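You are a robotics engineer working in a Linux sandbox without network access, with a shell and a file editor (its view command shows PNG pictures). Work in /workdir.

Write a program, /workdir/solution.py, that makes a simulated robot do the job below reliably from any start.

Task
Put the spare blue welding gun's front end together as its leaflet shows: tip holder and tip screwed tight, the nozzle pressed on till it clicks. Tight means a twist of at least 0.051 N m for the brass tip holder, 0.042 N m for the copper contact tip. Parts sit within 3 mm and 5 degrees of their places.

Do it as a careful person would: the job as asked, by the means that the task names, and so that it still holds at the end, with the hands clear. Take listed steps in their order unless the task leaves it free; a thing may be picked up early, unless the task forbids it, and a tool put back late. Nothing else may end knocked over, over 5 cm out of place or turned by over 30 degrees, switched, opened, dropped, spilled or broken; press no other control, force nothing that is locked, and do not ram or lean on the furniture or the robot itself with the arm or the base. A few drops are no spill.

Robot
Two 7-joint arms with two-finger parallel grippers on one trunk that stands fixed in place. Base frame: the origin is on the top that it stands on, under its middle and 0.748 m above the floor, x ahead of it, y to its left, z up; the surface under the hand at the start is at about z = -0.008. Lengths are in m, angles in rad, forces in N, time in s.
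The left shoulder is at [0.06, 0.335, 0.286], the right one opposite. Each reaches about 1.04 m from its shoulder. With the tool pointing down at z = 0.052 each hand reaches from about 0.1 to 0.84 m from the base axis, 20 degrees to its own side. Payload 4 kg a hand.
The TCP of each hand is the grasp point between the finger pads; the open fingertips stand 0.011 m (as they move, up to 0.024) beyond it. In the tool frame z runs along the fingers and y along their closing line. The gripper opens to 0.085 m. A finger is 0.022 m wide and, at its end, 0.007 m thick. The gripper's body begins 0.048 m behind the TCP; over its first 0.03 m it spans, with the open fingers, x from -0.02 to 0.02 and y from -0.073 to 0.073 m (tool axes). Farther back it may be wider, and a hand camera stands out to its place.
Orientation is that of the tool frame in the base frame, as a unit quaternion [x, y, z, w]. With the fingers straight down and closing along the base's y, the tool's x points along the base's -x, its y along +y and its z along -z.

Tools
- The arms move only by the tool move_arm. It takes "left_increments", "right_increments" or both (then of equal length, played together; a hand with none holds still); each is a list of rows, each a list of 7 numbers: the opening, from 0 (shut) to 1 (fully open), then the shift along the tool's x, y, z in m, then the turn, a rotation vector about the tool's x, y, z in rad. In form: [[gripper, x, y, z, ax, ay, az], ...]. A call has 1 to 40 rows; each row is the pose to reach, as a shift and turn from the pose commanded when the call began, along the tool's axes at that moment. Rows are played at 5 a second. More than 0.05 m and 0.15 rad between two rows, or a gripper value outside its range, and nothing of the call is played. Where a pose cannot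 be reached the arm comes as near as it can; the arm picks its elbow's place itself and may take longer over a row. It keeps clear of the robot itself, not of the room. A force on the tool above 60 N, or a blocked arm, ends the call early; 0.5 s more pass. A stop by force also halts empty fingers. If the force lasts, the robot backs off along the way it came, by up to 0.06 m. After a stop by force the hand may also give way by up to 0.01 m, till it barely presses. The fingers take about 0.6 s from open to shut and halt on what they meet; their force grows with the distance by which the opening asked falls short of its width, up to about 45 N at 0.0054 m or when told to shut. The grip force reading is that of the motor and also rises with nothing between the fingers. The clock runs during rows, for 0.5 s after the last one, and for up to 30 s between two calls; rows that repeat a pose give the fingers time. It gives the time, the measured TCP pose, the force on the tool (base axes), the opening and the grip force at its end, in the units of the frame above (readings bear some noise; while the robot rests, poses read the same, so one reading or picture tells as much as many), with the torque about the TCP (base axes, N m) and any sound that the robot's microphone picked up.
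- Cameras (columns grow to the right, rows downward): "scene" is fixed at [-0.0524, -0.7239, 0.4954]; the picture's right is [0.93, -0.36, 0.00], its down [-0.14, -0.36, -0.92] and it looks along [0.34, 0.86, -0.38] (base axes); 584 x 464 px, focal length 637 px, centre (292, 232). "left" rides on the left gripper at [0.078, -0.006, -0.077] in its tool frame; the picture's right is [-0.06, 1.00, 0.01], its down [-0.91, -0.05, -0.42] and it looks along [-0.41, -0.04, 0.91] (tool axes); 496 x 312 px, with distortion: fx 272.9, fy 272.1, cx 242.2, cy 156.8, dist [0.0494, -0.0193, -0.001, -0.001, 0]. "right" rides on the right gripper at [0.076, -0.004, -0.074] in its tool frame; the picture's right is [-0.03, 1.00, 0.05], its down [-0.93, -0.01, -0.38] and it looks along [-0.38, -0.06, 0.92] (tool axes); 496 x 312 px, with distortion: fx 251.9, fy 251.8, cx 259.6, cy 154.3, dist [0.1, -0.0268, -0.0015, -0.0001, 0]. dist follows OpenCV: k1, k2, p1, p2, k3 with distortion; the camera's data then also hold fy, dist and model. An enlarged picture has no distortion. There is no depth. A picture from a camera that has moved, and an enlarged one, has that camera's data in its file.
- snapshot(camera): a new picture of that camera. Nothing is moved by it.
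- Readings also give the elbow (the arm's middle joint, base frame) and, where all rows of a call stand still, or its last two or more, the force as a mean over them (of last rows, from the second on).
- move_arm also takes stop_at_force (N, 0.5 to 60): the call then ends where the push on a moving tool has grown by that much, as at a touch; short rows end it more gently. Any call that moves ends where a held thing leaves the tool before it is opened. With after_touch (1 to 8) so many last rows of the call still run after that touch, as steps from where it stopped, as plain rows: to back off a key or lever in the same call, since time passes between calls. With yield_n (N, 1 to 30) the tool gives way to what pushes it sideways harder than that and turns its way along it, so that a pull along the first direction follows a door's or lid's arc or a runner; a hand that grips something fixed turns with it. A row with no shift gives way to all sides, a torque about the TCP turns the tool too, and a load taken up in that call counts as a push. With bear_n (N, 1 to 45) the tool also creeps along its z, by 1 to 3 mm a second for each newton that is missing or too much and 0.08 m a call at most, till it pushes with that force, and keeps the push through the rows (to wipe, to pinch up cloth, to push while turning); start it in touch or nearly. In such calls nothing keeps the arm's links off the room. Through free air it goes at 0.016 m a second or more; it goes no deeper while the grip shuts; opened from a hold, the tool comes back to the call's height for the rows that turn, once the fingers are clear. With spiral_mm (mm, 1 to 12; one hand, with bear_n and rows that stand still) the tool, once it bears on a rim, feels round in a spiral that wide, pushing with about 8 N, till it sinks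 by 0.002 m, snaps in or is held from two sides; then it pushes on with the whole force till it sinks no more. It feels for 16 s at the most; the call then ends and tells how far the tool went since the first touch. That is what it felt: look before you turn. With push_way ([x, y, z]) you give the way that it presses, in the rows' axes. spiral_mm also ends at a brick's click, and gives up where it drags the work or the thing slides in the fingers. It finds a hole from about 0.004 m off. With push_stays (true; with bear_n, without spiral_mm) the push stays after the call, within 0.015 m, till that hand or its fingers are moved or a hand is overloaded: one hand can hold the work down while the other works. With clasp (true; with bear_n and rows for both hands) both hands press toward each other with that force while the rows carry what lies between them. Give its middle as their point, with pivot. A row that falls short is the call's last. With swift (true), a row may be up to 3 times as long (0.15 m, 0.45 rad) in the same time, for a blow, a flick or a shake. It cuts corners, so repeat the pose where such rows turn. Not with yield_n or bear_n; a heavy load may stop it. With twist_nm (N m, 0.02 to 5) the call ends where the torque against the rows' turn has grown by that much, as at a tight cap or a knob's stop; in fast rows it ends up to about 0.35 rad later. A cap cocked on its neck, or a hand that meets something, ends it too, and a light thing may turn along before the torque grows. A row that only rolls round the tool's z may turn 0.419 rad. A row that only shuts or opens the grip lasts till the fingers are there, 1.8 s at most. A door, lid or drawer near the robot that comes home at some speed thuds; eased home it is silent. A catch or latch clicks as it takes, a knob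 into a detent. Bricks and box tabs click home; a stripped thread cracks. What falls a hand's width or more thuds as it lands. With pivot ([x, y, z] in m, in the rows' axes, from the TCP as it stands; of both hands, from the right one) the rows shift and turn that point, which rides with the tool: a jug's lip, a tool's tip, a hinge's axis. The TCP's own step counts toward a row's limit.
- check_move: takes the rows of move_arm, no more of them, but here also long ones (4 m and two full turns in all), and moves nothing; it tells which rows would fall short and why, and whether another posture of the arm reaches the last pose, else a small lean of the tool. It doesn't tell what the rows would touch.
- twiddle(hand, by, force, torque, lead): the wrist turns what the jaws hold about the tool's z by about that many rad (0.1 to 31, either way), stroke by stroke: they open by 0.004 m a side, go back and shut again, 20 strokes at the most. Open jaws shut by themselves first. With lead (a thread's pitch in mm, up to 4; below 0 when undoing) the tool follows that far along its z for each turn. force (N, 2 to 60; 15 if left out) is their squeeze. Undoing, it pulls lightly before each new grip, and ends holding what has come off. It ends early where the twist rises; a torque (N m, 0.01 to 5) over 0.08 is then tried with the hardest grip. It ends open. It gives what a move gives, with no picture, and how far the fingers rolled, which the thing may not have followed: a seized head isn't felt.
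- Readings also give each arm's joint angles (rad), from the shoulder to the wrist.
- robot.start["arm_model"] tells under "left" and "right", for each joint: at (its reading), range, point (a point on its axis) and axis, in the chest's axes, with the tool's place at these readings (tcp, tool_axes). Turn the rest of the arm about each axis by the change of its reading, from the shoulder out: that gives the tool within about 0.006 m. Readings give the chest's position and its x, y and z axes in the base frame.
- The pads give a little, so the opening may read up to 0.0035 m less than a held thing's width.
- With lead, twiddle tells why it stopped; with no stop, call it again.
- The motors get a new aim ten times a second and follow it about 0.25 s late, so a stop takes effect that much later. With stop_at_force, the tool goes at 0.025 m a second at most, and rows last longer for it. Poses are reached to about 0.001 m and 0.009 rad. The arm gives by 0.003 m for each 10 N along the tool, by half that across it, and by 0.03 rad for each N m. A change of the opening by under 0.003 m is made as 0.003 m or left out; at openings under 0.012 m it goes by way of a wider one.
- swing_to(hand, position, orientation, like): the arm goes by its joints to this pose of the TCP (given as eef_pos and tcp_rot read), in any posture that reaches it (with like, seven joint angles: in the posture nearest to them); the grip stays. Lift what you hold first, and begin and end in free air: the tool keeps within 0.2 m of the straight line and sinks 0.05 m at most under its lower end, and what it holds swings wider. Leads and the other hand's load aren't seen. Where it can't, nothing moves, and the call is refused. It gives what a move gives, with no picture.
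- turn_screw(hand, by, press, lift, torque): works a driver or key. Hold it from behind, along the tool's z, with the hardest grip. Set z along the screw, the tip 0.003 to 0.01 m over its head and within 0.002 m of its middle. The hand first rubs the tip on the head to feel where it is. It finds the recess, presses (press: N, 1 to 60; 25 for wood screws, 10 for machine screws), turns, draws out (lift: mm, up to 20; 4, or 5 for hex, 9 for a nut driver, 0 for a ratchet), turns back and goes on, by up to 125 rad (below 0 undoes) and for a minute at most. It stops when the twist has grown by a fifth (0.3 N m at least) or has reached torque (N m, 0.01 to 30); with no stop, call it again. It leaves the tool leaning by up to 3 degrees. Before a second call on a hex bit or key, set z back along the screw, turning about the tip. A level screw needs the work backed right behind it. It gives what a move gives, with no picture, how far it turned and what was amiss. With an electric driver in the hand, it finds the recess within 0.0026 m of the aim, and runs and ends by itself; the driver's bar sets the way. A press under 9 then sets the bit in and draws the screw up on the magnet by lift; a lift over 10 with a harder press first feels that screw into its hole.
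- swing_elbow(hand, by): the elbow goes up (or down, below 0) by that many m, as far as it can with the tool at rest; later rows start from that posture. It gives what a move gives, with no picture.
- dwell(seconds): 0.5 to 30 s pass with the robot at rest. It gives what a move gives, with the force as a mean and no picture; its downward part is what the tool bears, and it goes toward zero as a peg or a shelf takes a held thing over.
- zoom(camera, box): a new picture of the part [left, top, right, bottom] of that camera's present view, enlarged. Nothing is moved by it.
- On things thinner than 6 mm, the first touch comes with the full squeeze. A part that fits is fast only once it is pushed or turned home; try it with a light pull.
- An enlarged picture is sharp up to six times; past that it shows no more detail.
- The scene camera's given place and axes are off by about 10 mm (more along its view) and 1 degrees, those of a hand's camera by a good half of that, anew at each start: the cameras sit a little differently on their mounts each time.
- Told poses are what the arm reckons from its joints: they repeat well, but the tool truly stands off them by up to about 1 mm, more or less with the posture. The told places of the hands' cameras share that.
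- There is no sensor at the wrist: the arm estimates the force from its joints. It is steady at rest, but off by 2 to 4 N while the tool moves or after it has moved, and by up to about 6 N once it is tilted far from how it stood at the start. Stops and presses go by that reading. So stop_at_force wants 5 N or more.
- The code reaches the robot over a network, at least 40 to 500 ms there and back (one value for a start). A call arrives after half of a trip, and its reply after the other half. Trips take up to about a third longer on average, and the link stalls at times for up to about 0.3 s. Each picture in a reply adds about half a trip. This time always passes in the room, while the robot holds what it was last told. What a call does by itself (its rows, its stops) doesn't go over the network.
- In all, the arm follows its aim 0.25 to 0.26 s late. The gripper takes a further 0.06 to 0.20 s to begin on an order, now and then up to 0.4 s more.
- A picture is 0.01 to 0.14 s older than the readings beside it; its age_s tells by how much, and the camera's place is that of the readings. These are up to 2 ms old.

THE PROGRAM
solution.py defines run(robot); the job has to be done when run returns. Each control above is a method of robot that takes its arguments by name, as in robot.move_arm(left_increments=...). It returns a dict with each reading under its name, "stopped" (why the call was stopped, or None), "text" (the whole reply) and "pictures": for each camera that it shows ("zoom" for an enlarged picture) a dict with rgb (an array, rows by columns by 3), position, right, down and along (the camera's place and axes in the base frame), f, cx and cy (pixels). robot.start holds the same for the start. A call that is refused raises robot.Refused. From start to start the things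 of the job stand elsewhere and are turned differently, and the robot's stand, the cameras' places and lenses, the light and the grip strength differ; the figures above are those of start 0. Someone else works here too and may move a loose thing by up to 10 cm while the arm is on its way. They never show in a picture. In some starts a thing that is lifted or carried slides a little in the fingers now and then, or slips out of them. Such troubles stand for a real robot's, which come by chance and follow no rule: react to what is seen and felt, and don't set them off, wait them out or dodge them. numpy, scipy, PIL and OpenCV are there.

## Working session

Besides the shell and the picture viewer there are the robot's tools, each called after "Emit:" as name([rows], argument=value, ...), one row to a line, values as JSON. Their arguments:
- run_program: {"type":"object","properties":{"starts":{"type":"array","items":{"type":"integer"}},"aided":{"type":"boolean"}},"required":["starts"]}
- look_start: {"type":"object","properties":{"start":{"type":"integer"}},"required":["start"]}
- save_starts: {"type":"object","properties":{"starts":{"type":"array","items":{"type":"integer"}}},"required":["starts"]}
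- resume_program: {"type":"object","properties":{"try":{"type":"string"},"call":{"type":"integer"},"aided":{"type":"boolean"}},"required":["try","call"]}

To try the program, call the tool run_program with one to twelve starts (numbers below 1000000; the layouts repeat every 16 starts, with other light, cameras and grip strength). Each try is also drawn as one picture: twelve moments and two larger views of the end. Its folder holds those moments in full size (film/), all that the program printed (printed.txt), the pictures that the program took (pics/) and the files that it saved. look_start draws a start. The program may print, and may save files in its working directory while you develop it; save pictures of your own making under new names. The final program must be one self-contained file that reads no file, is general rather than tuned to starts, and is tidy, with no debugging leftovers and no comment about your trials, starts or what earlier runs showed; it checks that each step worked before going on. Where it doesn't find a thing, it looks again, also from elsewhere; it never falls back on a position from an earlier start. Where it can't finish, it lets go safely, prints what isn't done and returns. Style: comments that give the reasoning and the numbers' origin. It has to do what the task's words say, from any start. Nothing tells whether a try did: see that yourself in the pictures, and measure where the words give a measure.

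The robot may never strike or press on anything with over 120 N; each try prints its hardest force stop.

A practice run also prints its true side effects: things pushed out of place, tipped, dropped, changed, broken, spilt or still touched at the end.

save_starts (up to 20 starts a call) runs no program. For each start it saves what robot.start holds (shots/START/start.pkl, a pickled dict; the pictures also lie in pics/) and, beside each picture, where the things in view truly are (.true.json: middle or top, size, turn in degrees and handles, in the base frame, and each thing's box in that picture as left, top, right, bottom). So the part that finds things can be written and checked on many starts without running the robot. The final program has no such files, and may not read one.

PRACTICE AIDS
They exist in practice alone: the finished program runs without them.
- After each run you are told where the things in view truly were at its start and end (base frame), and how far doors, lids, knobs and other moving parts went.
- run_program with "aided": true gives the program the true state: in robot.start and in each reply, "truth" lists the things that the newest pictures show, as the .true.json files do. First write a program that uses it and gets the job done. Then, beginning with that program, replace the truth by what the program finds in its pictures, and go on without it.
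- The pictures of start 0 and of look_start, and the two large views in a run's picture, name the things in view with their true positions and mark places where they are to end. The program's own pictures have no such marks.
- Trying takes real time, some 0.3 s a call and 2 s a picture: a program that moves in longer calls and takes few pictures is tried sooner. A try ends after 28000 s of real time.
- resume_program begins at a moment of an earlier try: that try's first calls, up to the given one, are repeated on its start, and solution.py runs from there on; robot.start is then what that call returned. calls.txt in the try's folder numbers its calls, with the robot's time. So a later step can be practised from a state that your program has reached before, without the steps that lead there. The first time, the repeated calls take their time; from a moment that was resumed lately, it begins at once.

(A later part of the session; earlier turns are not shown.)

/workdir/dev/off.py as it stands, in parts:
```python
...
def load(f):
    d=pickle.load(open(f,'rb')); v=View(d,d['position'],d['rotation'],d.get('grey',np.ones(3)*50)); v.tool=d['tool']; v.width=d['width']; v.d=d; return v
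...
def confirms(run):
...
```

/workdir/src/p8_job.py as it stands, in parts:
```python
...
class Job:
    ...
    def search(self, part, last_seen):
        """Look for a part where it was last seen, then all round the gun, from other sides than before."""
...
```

```bash
cd /workdir; grep -v "zoom" runs/025_start51/log.txt | grep -B7 -A1 "TROUBLE" | cut -c1-230; echo; grep -v "zoom\|views_round" runs/025_start48/log.txt | grep -m1 -B12 "TROUBLE" | cut -c1-170; grep "confirm spring" runs/025_start48/log.txt | head -4; echo; grep -v "zoom\|views_round" runs/025_start52/log.txt | grep -m1 -B18 "TROUBLE" | cut -c1-230
```

```text
  # grasp heat shield left cost 0.7861 room 0.7584 az -1.309 lean 0.1396 mid [ 0. -0. 21.] True
  # plan 1 True 5.3434
99 188.8 swing r travel<withdraw  [412.9, -495.2, 389.8] F [1.3, 2.2, -0.4] w 85.1  
100 191.5 swing r travel<withdraw  [231.3, -674.1, 420.1] F [1.8, 0.7, -0.8] w 85.1  
101 193.8 move_ l travel<pick_up  [235.4, 672.9, 419.8] F [-0.2, 1.3, 1.9] w 36.4  
102 196.9 swing l travel<pick_up  [549.4, 505.2, 401.4] F [-1.6, 1.5, 0.7] w 36.4  
103 199.0 swing l travel<pick_up  [620.6, 337.0, 403.4] F [-3.7, -3.8, 4.4] w 36.4 stopped (left hand): the force on the tool passed its limit at 69 N (the re {'stops so far': '1, the hardest at 69 N'}
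  # TROUBLE heat shield the arm was stopped on its way
  # grasp heat shield left cost 0.7987 room 0.7584 az -1.5708 lean 0.1396 mid [ 0. -0. 21.] True
  # plan 2 True 5.5867
104 206.2 move_ l travel<pick_up  [619.2, 344.6, 398.3] F [0.4, 0.1, -0.4] w 36.4  {'stops so far': '1, the hardest at 69 N'}
105 208.1 swing l travel<pick_up  [637.5, 260.5, 406.2] F [0.1, 0.5, 1.5] w 36.4 stopped (left hand): the force on the tool passed its limit at 102 N (the r {'stops so far': '2, the hardest at 102 N'}
  # TROUBLE heat shield the arm was stopped on its way
  # grasp heat shield left cost 0.8097 room 0.7587 az -1.8326 lean 0.1396 mid [ 0.  0. 21.] True
--
  # measure diffuser 0.6312 [-1.  -4.   2.1] [-0.8387  0.5446  0.    ] gap [1. 0. 3.] tilt 90
  # fitted gap [ 0.7 -0.3  1.5] tilt 90
  # grasp diffuser left cost 1.7923 room 0.7915 az 2.8229 lean 0.4887 mid [ 0. -0. 20.] True
  # plan 16 True 3.3951
306 780.3 move_ l travel<pick_up  [123.0, -197.2, 70.2] F [-0.6, 1.2, -0.1] w 32.5  {'stops so far': '2, the hardest at 102 N'}
307 782.2 move_ l travel<pick_up  [122.8, -197.6, 158.7] F [-0.2, 1.3, -0.8] w 32.5  {'stops so far': '2, the hardest at 102 N'}
308 swing_to REFUSED it found no way there; nothing moved
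  # TROUBLE diffuser swing_to was refused: it found no way there; nothing moved
  # grasp diffuser left cost 1.5593 room 0.7915 az -0.3187 lean -0.4887 mid [-0.  0. 20.] True

171 282.0 move_ l travel<pick_up  [278.0, 34.0, 204.9] F [0.9, 1.1, -1.0] w 25.2  
172 285.2 swing l travel<pick_up  [434.5, -127.8, 103.3] F [0.1, 0.5, 0.6] w 25.2  
173 286.5 move_ l travel<pick_up  [434.8, -128.1, 74.4] F [2.2, -0.3, 1.1] w 25.2  
  # measure spring 0.3733 [ 2.4  0.6 -2.4] [0. 0. 1.] gap [ 238.9 -111.8    5.5] tilt 0
  # fitted gap [ 238.8 -111.6    5.3] tilt 0
  # grasp spring left cost 0.5537 room 1.2133 az -0.3726 lean -0.1396 mid [ 6. -0. 15.] True
  # plan 6 True 3.1768
180 296.8 move_ l pick_up<fit  [434.7, -126.8, 71.5] F [1.0, 1.7, 1.4] w 25.2  
181 300.1 move_ l pick_up<fit {'stop_at_force': 10.0} [428.7, -124.5, 20.1] F [0.1, -0.8, 0.8] w 25.2  
182 302.2 move_ l pick_up<fit  [427.8, -124.5, 20.3] F [-0.4, -1.2, 0.8] w 18.7  
183 304.0 move_ l pick_up<fit  [427.8, -124.5, 20.2] F [-0.4, -1.2, 0.8] w 25.5  
184 305.5 move_ l pick_up<fit  [434.9, -126.7, 72.3] F [0.6, 0.5, -0.1] w 25.5  
  # TROUBLE spring the fingers did not close on it
  # confirm spring 0.2777 0.322 0.9283 [ 0.3062  0.0257 -0.006 ] [0.9955 0.0949 0.    ] gap [113.2  39.7  -5. ] tilt 0
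  # confirm spring 0.2013 0.1868 0.862 [ 0.2762 -0.1594  0.0028] [0.1494 0.     0.9888] gap [  83.2 -145.4    3.8] tilt 0
  # confirm spring 0.1973 0.173 0.9988 [ 0.2513  0.0206 -0.0081] [0.     0.5227 0.8525] gap [58.3 34.6 -7.1] tilt 0
  # confirm spring 0.1567 0.2215 0.9999 [ 0.2512  0.0189 -0.0019] [ 0.9878  0.1193 -0.0997] gap [58.2 32.9 -0.9] tilt 0

237 422.5 move_ r pick_up<fit  [301.5, -27.6, 61.5] F [-0.2, 1.3, 0.2] w 12.0  
238 425.9 move_ r travel<put_on_neck  [301.5, -27.5, 362.2] F [0.0, -1.5, -1.0] w 12.0  
239 431.1 swing r travel<put_on_neck  [179.9, -34.5, 316.2] F [1.8, -0.7, 2.5] w 12.0  
240 436.1 swing r travel<put_on_neck  [248.3, -4.1, 361.4] F [-2.1, -0.2, 5.1] w 12.0  
241 438.9 move_ r travel<put_on_neck  [247.8, -3.5, 141.6] F [-0.6, -0.1, 6.1] w 11.6  
  # neck 0.3019 0.4166 [ 1.  -1.2 -0.4] [ 0.9302 -1.127  -0.821 ]
  # hold tip holder 0.4943 0.4943 [-0.3814 -0.      0.3384] 0.0 down [0.9996 0.0003 0.0283] toolgap [ 1.3 -0.7 -3.1] tilt 0
249 446.9 move_ r put_on_neck<fit  [248.2, -4.2, 188.2] F [0.9, -1.1, 3.9] w 11.6  
250 448.6 move_ r put_on_neck<fit  [238.3, 37.4, 188.1] F [1.8, -2.2, 4.6] w 11.6  
251 450.6 move_ r lower<put_on_neck {'stop_at_force': 10.0} [237.9, 37.1, 177.7] F [1.8, 0.1, 12.9] w 11.2  
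  # lowered tip holder short 2.6776 gap [ 1.5 -3.8 -1.2] tilt 2
252 452.1 move_ r put_on_neck<fit  [237.6, 37.7, 188.1] F [0.3, 0.1, 4.8] w 10.8  
253 453.2 move_ r travel<put_on_neck  [237.9, 37.5, 201.5] F [-0.5, -0.7, 2.7] w 10.8  
254 454.6 swing r travel<put_on_neck  [248.6, -3.9, 201.9] F [1.5, 1.5, 4.1] w 10.8  
255 456.1 move_ r travel<put_on_neck  [248.4, -3.4, 141.7] F [0.6, 3.1, 7.2] w 10.8  
  # neck 0.3245 0.4041 [ 0.6  0.4 -0. ] [ 0.7987 -0.3953 -0.4525]
  # hold tip holder 0.3507 0.4144 [-0.4266 -0.      1.5582] 0.05 down [0.9996 0.0014 0.0274] toolgap [ 0.7  0.4 -4.4] tilt 3
263 464.0 move_ r put_on_neck<fit  [247.5, -4.1, 188.7] F [2.1, 0.4, 5.6] w 6.9 stopped in row 2 (right hand): the held thing left the tool; the commanded  {'heard': 'thud'}
  # TROUBLE tip holder it slipped out of the fingers
```

View /workdir/runs/025_start51/film.png

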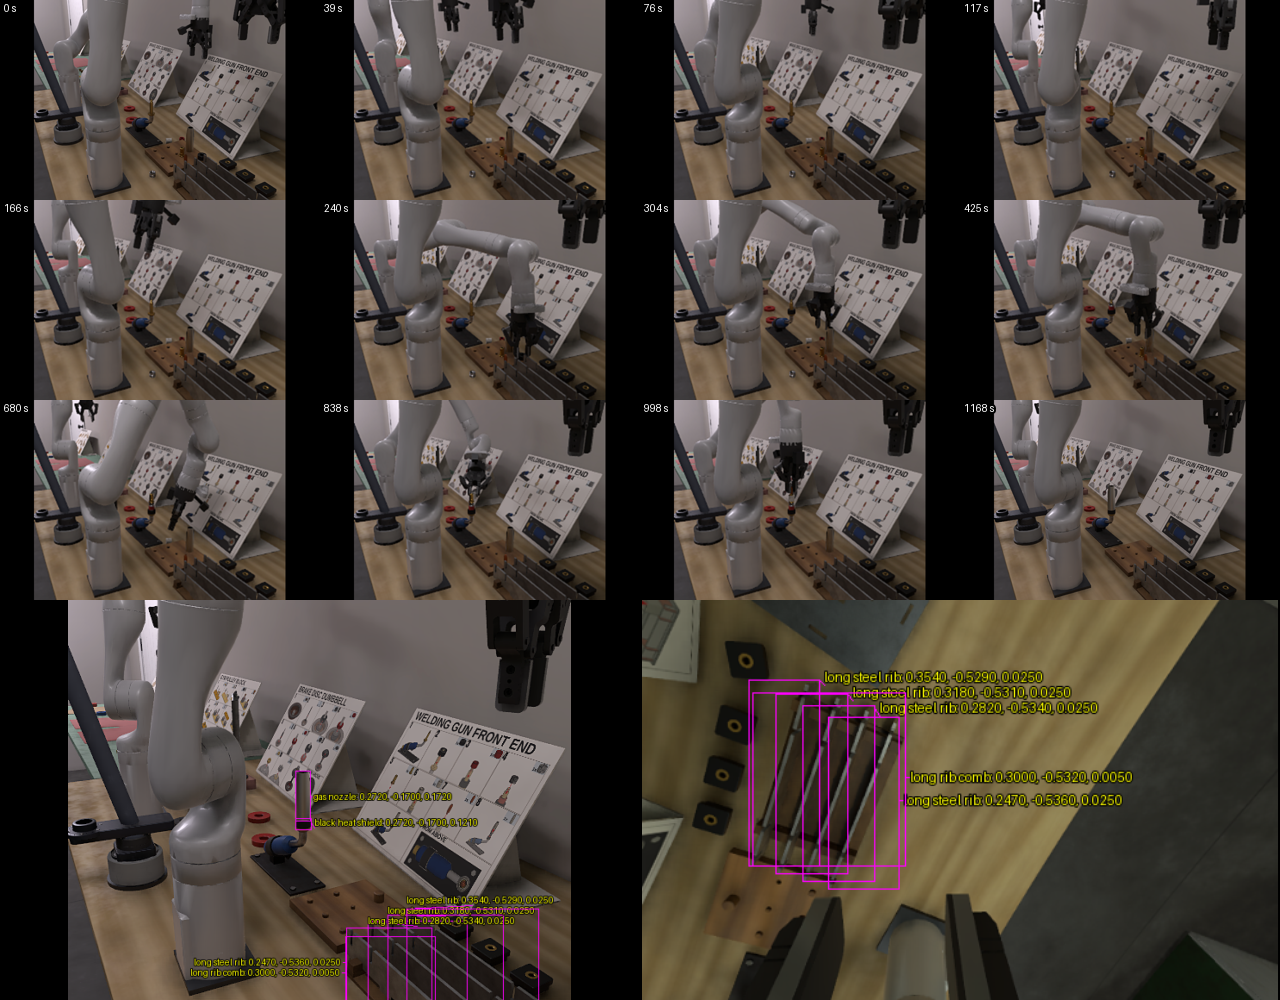

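```bash
cd /workdir; grep -h "fitted gap\|# first\|# hold\|# lowered\|# grasp\|# measure" runs/025_start52/log.txt | grep -A6 -m1 "grasp tip holder" | cut -c1-170;  grep -h "fitted gap\|# first\|# hold\|# lowered\|# grasp\|# measure\|# neck" runs/025_start59/log.txt | grep -A8 -m1 "grasp tip holder" | cut -c1-170; grep -h "confirm" runs/025_start48/log.txt | grep -v zoom | head -12 | cut -c1-150
python3 - <<'E'
import json,glob,numpy as np,cv2
ims=[]
for s in range(16):
    L={}
    for f in glob.glob(f'shots/{s}/pics/*.true.json'):
        d=json.load(open(f)); d=d if isinstance(d,list) else d.get('things',d)
        for t in d:
            if 'leaflet' in t['name']: L[t['name'].split()[-2]]=np.round(t['centre'][:2],2).tolist()
    f=glob.glob(f'shots/{s}/pics/*scene.png')[0]; c=json.load(open(f[:-4]+'.json')); im=cv2.imread(f); c=c.get('camera',c) if isinstance(c.get('camera'),dict) else c
    R=np.c_[c['right'],c['down'],c['along']]
    for x,col in ((.6,(0,0,255)),(.7,(0,255,0)),(.8,(255,100,0))):
        for y in np.arange(-1,1,.02):
            p=(np.array([x,y,-.005])-c['position'])@R
            if p[2]>.1: cv2.circle(im,(int(c['cx']+c['f']*p[0]/p[2]),int(c['cy']+c['f']*p[1]/p[2])),1,col,-1)
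    cv2.putText(im,str(s),(5,30),0,1,(0,255,255),2)
    h=im[:330,250:] if c['position'][1]<0 else im[:330,:334]; cv2.putText(h,str(s),(5,30),0,1,(0,255,255),2); ims.append(h); print(s,L)
cv2.imwrite('tmp/a.png',np.vstack([np.hstack(ims[i:i+4]) for i in range(0,16,4)]))
E
```

```text
  # grasp tip holder right cost 1.6971 room 1.0418 az 3.0272 lean 0.1396 mid [ 3.7237  0.     20.016 ] True
  # measure tip holder 0.6143 [-2.  -1.   0.9] [ 0.9819 -0.1378 -0.13  ] gap [-0.7  0.3  1. ] tilt 97
  # fitted gap [-0.6  0.3  1.4] tilt 97
  # grasp tip holder right cost 1.521 room 1.1167 az 3.013 lean 0.1396 mid [ 5.7231  0.     20.0497] True
  # first tip holder 0.4855 0.2235 [-0.7726  0.2     3.1977] -0.0 toolgap [ 0.7  0.7 -3.2] tilt 97
  # hold tip holder 0.4943 0.4943 [-0.3814 -0.      0.3384] 0.0 down [0.9996 0.0003 0.0283] toolgap [ 1.3 -0.7 -3.1] tilt 0
  # lowered tip holder short 2.6776 gap [ 1.5 -3.8 -1.2] tilt 2
  # grasp tip holder left cost 1.0369 room 0.8078 az -0.5833 lean 0.1396 mid [ 3.8073  0.     20.0167] True
  # measure tip holder 0.5754 [ 0.   0.  -0.6] [-0.8136  0.5666 -0.13  ] gap [-0.2  0.9 -0.1] tilt 97
  # fitted gap [-0.3  0.8  0.2] tilt 97
  # grasp tip holder left cost 0.8733 room 1.0498 az -0.5956 lean 0.1396 mid [ 3.8067  0.     21.0512] True
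  # first tip holder 0.511 0.1177 [ 0.5023 -0.2    -2.8983] 0.179 toolgap [-0.8 -0.3  1.9] tilt 107
  # neck 0.3344 0.4301 [-0.8 -0.2 -0.4] [-0.3116 -0.1016 -0.6305]
  # hold tip holder 0.4672 0.465 [-0.3452 -0.      1.0408] 0.015 down [0.9996 0.0027 0.0293] toolgap [-0.9  0.1  2.4] tilt 11
  # lowered tip holder short 4.5748 gap [-0.8 -1.4  0.4] tilt 10
  # neck 0.3146 0.3986 [ 0.   0.6 -1. ] [-0.2325  0.3207 -0.9481]
  # confirm heat shield 0.6593 0.6012 0.9991 [ 0.3859 -0.0382  0.0131] [0. 0. 1.] gap [-1.1 -1.2  0.1] tilt 0
  # confirm insulator 0.5454 0.7873 0.9259 [ 0.2224 -0.0962 -0.0008] [0. 0. 1.] gap [-1.6 -1.2  1.2] tilt 0
  # confirm tip holder 0.2107 0.4183 0.8982 [ 0.3031 -0.1184  0.0136] [-0.8273  0.5466 -0.13  ] gap [ 0.1  1.6 -0.4] tilt 97
  # confirm diffuser 0.1613 0.4989 0.4326 [ 0.1902 -0.0146 -0.0016] [ 0.4333 -0.1444  0.8896] gap [-242.8  110.4   -3.6] tilt 0
  # confirm contact tip 0.3475 0.6167 0.6427 [ 0.326  -0.1527  0.0152] [0. 0. 1.] gap [-1.  -0.7  1.2] tilt 0
  # confirm nozzle 0.3765 0.6256 0.9936 [ 0.3704 -0.0985  0.0473] [0. 0. 1.] gap [-1.6 -0.5  1.3] tilt 0
  # confirm spring 0.2777 0.322 0.9283 [ 0.3062  0.0257 -0.006 ] [0.9955 0.0949 0.    ] gap [113.2  39.7  -5. ] tilt 0
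  # confirm spring 0.2013 0.1868 0.862 [ 0.2762 -0.1594  0.0028] [0.1494 0.     0.9888] gap [  83.2 -145.4    3.8] tilt 0
  # confirm spring 0.1973 0.173 0.9988 [ 0.2513  0.0206 -0.0081] [0.     0.5227 0.8525] gap [58.3 34.6 -7.1] tilt 0
  # confirm spring 0.1567 0.2215 0.9999 [ 0.2512  0.0189 -0.0019] [ 0.9878  0.1193 -0.0997] gap [58.2 32.9 -0.9] tilt 0
  # confirm spring 0.4658 0.6901 0.3087 [ 0.4321 -0.1253  0.0178] [0.2007 0.0472 0.9785] gap [ 239.1 -111.3   18.8] tilt 0
  # confirm spring 0.4031 0.5881 0.534 [ 0.4295 -0.1264  0.0069] [ 0.246  -0.0998  0.9641] gap [ 236.5 -112.4    7.9] tilt 0
0 {'gun': [0.59, 0.11]}
1 {'gun': [0.56, 0.1], 'dumbbell': [0.6, 0.7]}
2 {'gun': [0.56, 0.12]}
3 {'gun': [0.58, -0.18]}
4 {'gun': [0.54, -0.0]}
5 {'gun': [0.45, 0.31], 'dumbbell': [0.46, 0.79]}
6 {}
7 {'gun': [0.55, 0.05]}
8 {'gun': [0.64, 0.31]}
9 {'gun': [0.57, -0.07]}
10 {'gun': [0.47, 0.32]}
11 {'gun': [0.58, 0.02]}
12 {'gun': [0.6, 0.11]}
13 {'gun': [0.59, 0.18]}
14 {'gun': [0.53, 0.06]}
15 {'gun': [0.54, -0.02], 'table': [0.52, -0.71]}
```

View /workdir/tmp/a.png

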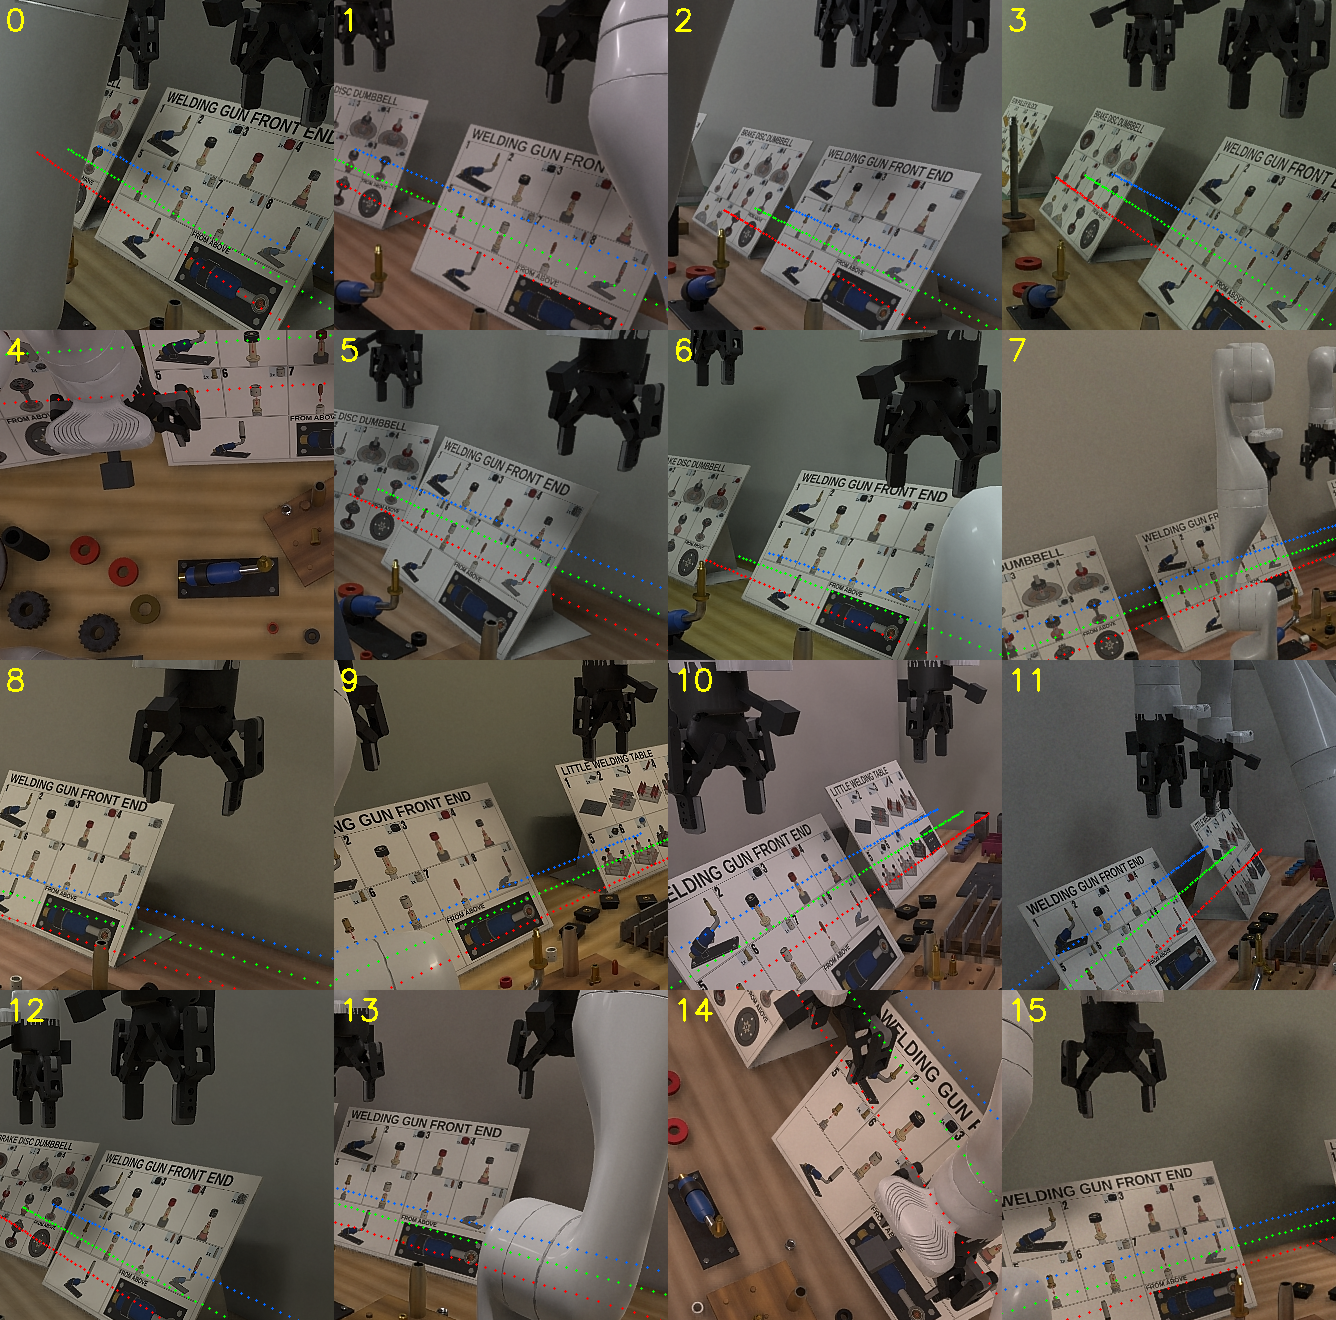

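```bash
cd /workdir && python3 - <<'E'
import glob,re,numpy as np
np.set_printoptions(precision=1,suppress=True,linewidth=200)
D={}
for f in sorted(glob.glob('runs/025*/log.txt')):
    for l in open(f):
        if '# first' in l:
            name=re.search(r'first ([a-z ]+) ',l).group(1); a=[np.array(x.split(),float) for x in re.findall(r'\[([^\]]*)\]',l)]
            sw=float(l.split(']')[1].split()[0]); D.setdefault(name,[]).append('(%.1f,%.1f|%.1f,%.1f|%.2f)'%(a[1][0],a[1][2],*(a[0]+a[1])[[0,2]],sw))
for k,v in D.items(): print(k,*v)
exec(open('dev/off.py').read())
C={}
for r in sorted(glob.glob('runs/02[345]*')):
    for name,n,nums,mid,ax,gap in confirms(r[5:]): C.setdefault((name,0<=gap<9),[]).append(nums)
np.set_printoptions(precision=2)
for k in sorted(C):
    a=np.array(C[k]); 
    if k[1]: print(k,len(a),'min',a.min(0),'p5',np.percentile(a,5,0),'prod min %.2f'%(a[:,1]*a[:,2]).min())
    else: print(k,len(a),'top',a[np.argsort(-a[:,1]*a[:,2])[:4]].round(2).tolist())
E
grep -v "zoom\|views_round" runs/025_start52/log.txt | grep -B4 "first tip holder" | cut -c1-130; grep -v "zoom\|views_round" runs/025_start59/log.txt | grep -B3 "first tip holder" | cut -c1-130; for s in 52 59; do grep -B16 "first tip holder" runs/025_start$s/log.txt | grep -o " v[0-9]*$" | tr -d '\n'; echo; done
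```

```text
heat shield (0.7,0.1|0.6,0.6|0.00) (0.3,-0.3|0.7,-0.6|0.01) (0.8,-2.1|0.0,-0.8|0.00) (-0.4,-0.4|-0.3,0.4|0.00) (0.2,-0.5|-0.0,-0.0|0.00) (0.6,-0.8|1.2,-1.6|0.00)
insulator (-0.9,-0.2|-0.6,0.0|0.00) (0.6,-0.3|-0.0,0.5|0.00) (1.0,-1.9|0.2,-0.6|0.00) (1.2,-0.0|1.4,0.2|0.01) (0.5,-0.8|1.3,-1.4|0.04)
spring (-0.2,-0.5|-1.7,0.9|-0.10) (0.0,-0.0|-1.2,1.6|-0.08) (1.2,-0.7|-0.9,2.7|-0.15) (0.6,0.4|-0.8,1.8|-0.00)
tip holder (1.0,-1.2|-0.1,-0.1|-0.01) (1.2,-2.5|0.1,-0.8|-0.01) (0.7,-3.2|-0.1,-0.0|-0.00) (-0.8,1.9|-0.3,-1.0|0.18)
diffuser (3.0,-2.4|0.9,-2.2|0.00) (4.5,-0.5|2.5,-2.3|0.00) (2.7,-2.9|0.8,-1.9|0.00) (-0.0,-1.4|1.1,-2.4|-0.01)
contact tip (0.0,-0.8|-1.7,1.7|0.04) (1.1,-2.0|-1.3,1.2|0.03) (0.4,-1.2|-0.8,0.4|0.05)
nozzle (-0.3,-1.0|-0.3,-1.0|0.00) (0.6,-2.1|0.0,-1.3|0.00) (0.8,-1.1|1.3,-2.0|-0.01)
('contact tip', np.True_) 59 min [0.19 0.46 0.31] p5 [0.27 0.52 0.36] prod min 0.20
('diffuser', np.False_) 1 top [[0.16, 0.5, 0.43]]
('diffuser', np.True_) 38 min [0.17 0.61 0.37] p5 [0.18 0.62 0.4 ] prod min 0.25
('heat shield', np.False_) 10 top [[0.17, 0.28, 0.92], [0.19, 0.26, 0.87], [0.19, 0.24, 0.94], [0.17, 0.21, 0.9]]
('heat shield', np.True_) 15 min [0.25 0.53 0.61] p5 [0.28 0.54 0.76] prod min 0.39
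('insulator', np.False_) 19 top [[0.19, 0.25, 1.0], [0.13, 0.24, 1.0], [0.21, 0.24, 1.0], [0.2, 0.24, 1.0]]
('insulator', np.True_) 24 min [0.13 0.43 0.66] p5 [0.17 0.62 0.67] prod min 0.28
('nozzle', np.False_) 299 top [[0.16, 0.35, 0.96], [0.2, 0.36, 0.91], [0.19, 0.32, 0.98], [0.22, 0.31, 1.0]]
('nozzle', np.True_) 57 min [0.17 0.37 0.64] p5 [0.28 0.4  0.74] prod min 0.32
('spring', np.False_) 122 top [[0.34, 0.7, 1.0], [0.27, 0.69, 1.0], [0.16, 0.83, 0.84], [0.32, 0.69, 1.0]]
('spring', np.True_) 35 min [0.16 0.38 0.65] p5 [0.22 0.42 0.79] prod min 0.31
('tip holder', np.False_) 52 top [[0.13, 0.39, 0.89], [0.14, 0.39, 0.88], [0.14, 0.35, 0.94], [0.34, 0.32, 0.92]]
('tip holder', np.True_) 59 min [0.15 0.41 0.42] p5 [0.16 0.43 0.57] prod min 0.18
  # plan 8 True 1.2446
233 414.8 move_ r pick_up<fit  [308.4, -28.6, 88.7] F [0.4, 0.5, 0.6] w 27.2  
234 418.0 move_ r pick_up<fit {'stop_at_force': 10.0} [301.5, -28.4, 40.4] F [0.2, -0.5, 3.1] w 27.2  
235 420.3 move_ r pick_up<fit  [303.0, -26.5, 42.3] F [0.2, -0.5, 8.6] w 12.0  
  # first tip holder 0.4855 0.2235 [-0.7726  0.2     3.1977] -0.0 toolgap [ 0.7  0.7 -3.2] tilt 97
788 1489.8 move_ l pick_up<fit  [297.4, -77.4, 83.0] F [-0.1, 0.5, 2.1] w 28.8  
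789 1493.3 move_ l pick_up<fit {'stop_at_force': 10.0} [302.7, -81.5, 33.4] F [-0.3, 1.5, 1.4] w 28.8  
790 1496.0 move_ l pick_up<fit  [302.9, -81.6, 34.2] F [0.1, 0.6, 3.4] w 13.2  
  # first tip holder 0.511 0.1177 [ 0.5023 -0.2    -2.8983] 0.179 toolgap [-0.8 -0.3  1.9] tilt 107
 v81 v82 v83 v84
 v386 v387 v388 v389
```

```bash
cd /workdir && ls && wc -l src/* dev/*
```

```text
__pycache__
dev
pics
runs
shots
solution.py
src
start0
tmp
   374 src/p1_base.py
    72 src/p2_kit.py
   231 src/p3_hand.py
   257 src/p4_bench.py
   106 src/p5_gun.py
   176 src/p6_survey.py
   165 src/p7_grasp.py
   338 src/p8_job.py
    54 dev/dbg.py
    12 dev/e1.py
    43 dev/e2.py
    35 dev/e3.py
    27 dev/e4.py
     4 dev/e5.py
    28 dev/e6.py
     9 dev/ed.py
     3 dev/lg.sh
    26 dev/lib0.py
    24 dev/lib1.py
     3 dev/mk.sh
    13 dev/mont.py
    60 dev/mot0.py
    59 dev/off.py
    96 dev/vis0.py
    15 dev/vm.py
    24 dev/x0.py
    29 dev/x1.py
    22 dev/x2.py
    20 dev/x3.py
    11 dev/x4.py
    11 dev/x5.py
     8 dev/x6.py
    18 dev/x7.py
  2373 total
```

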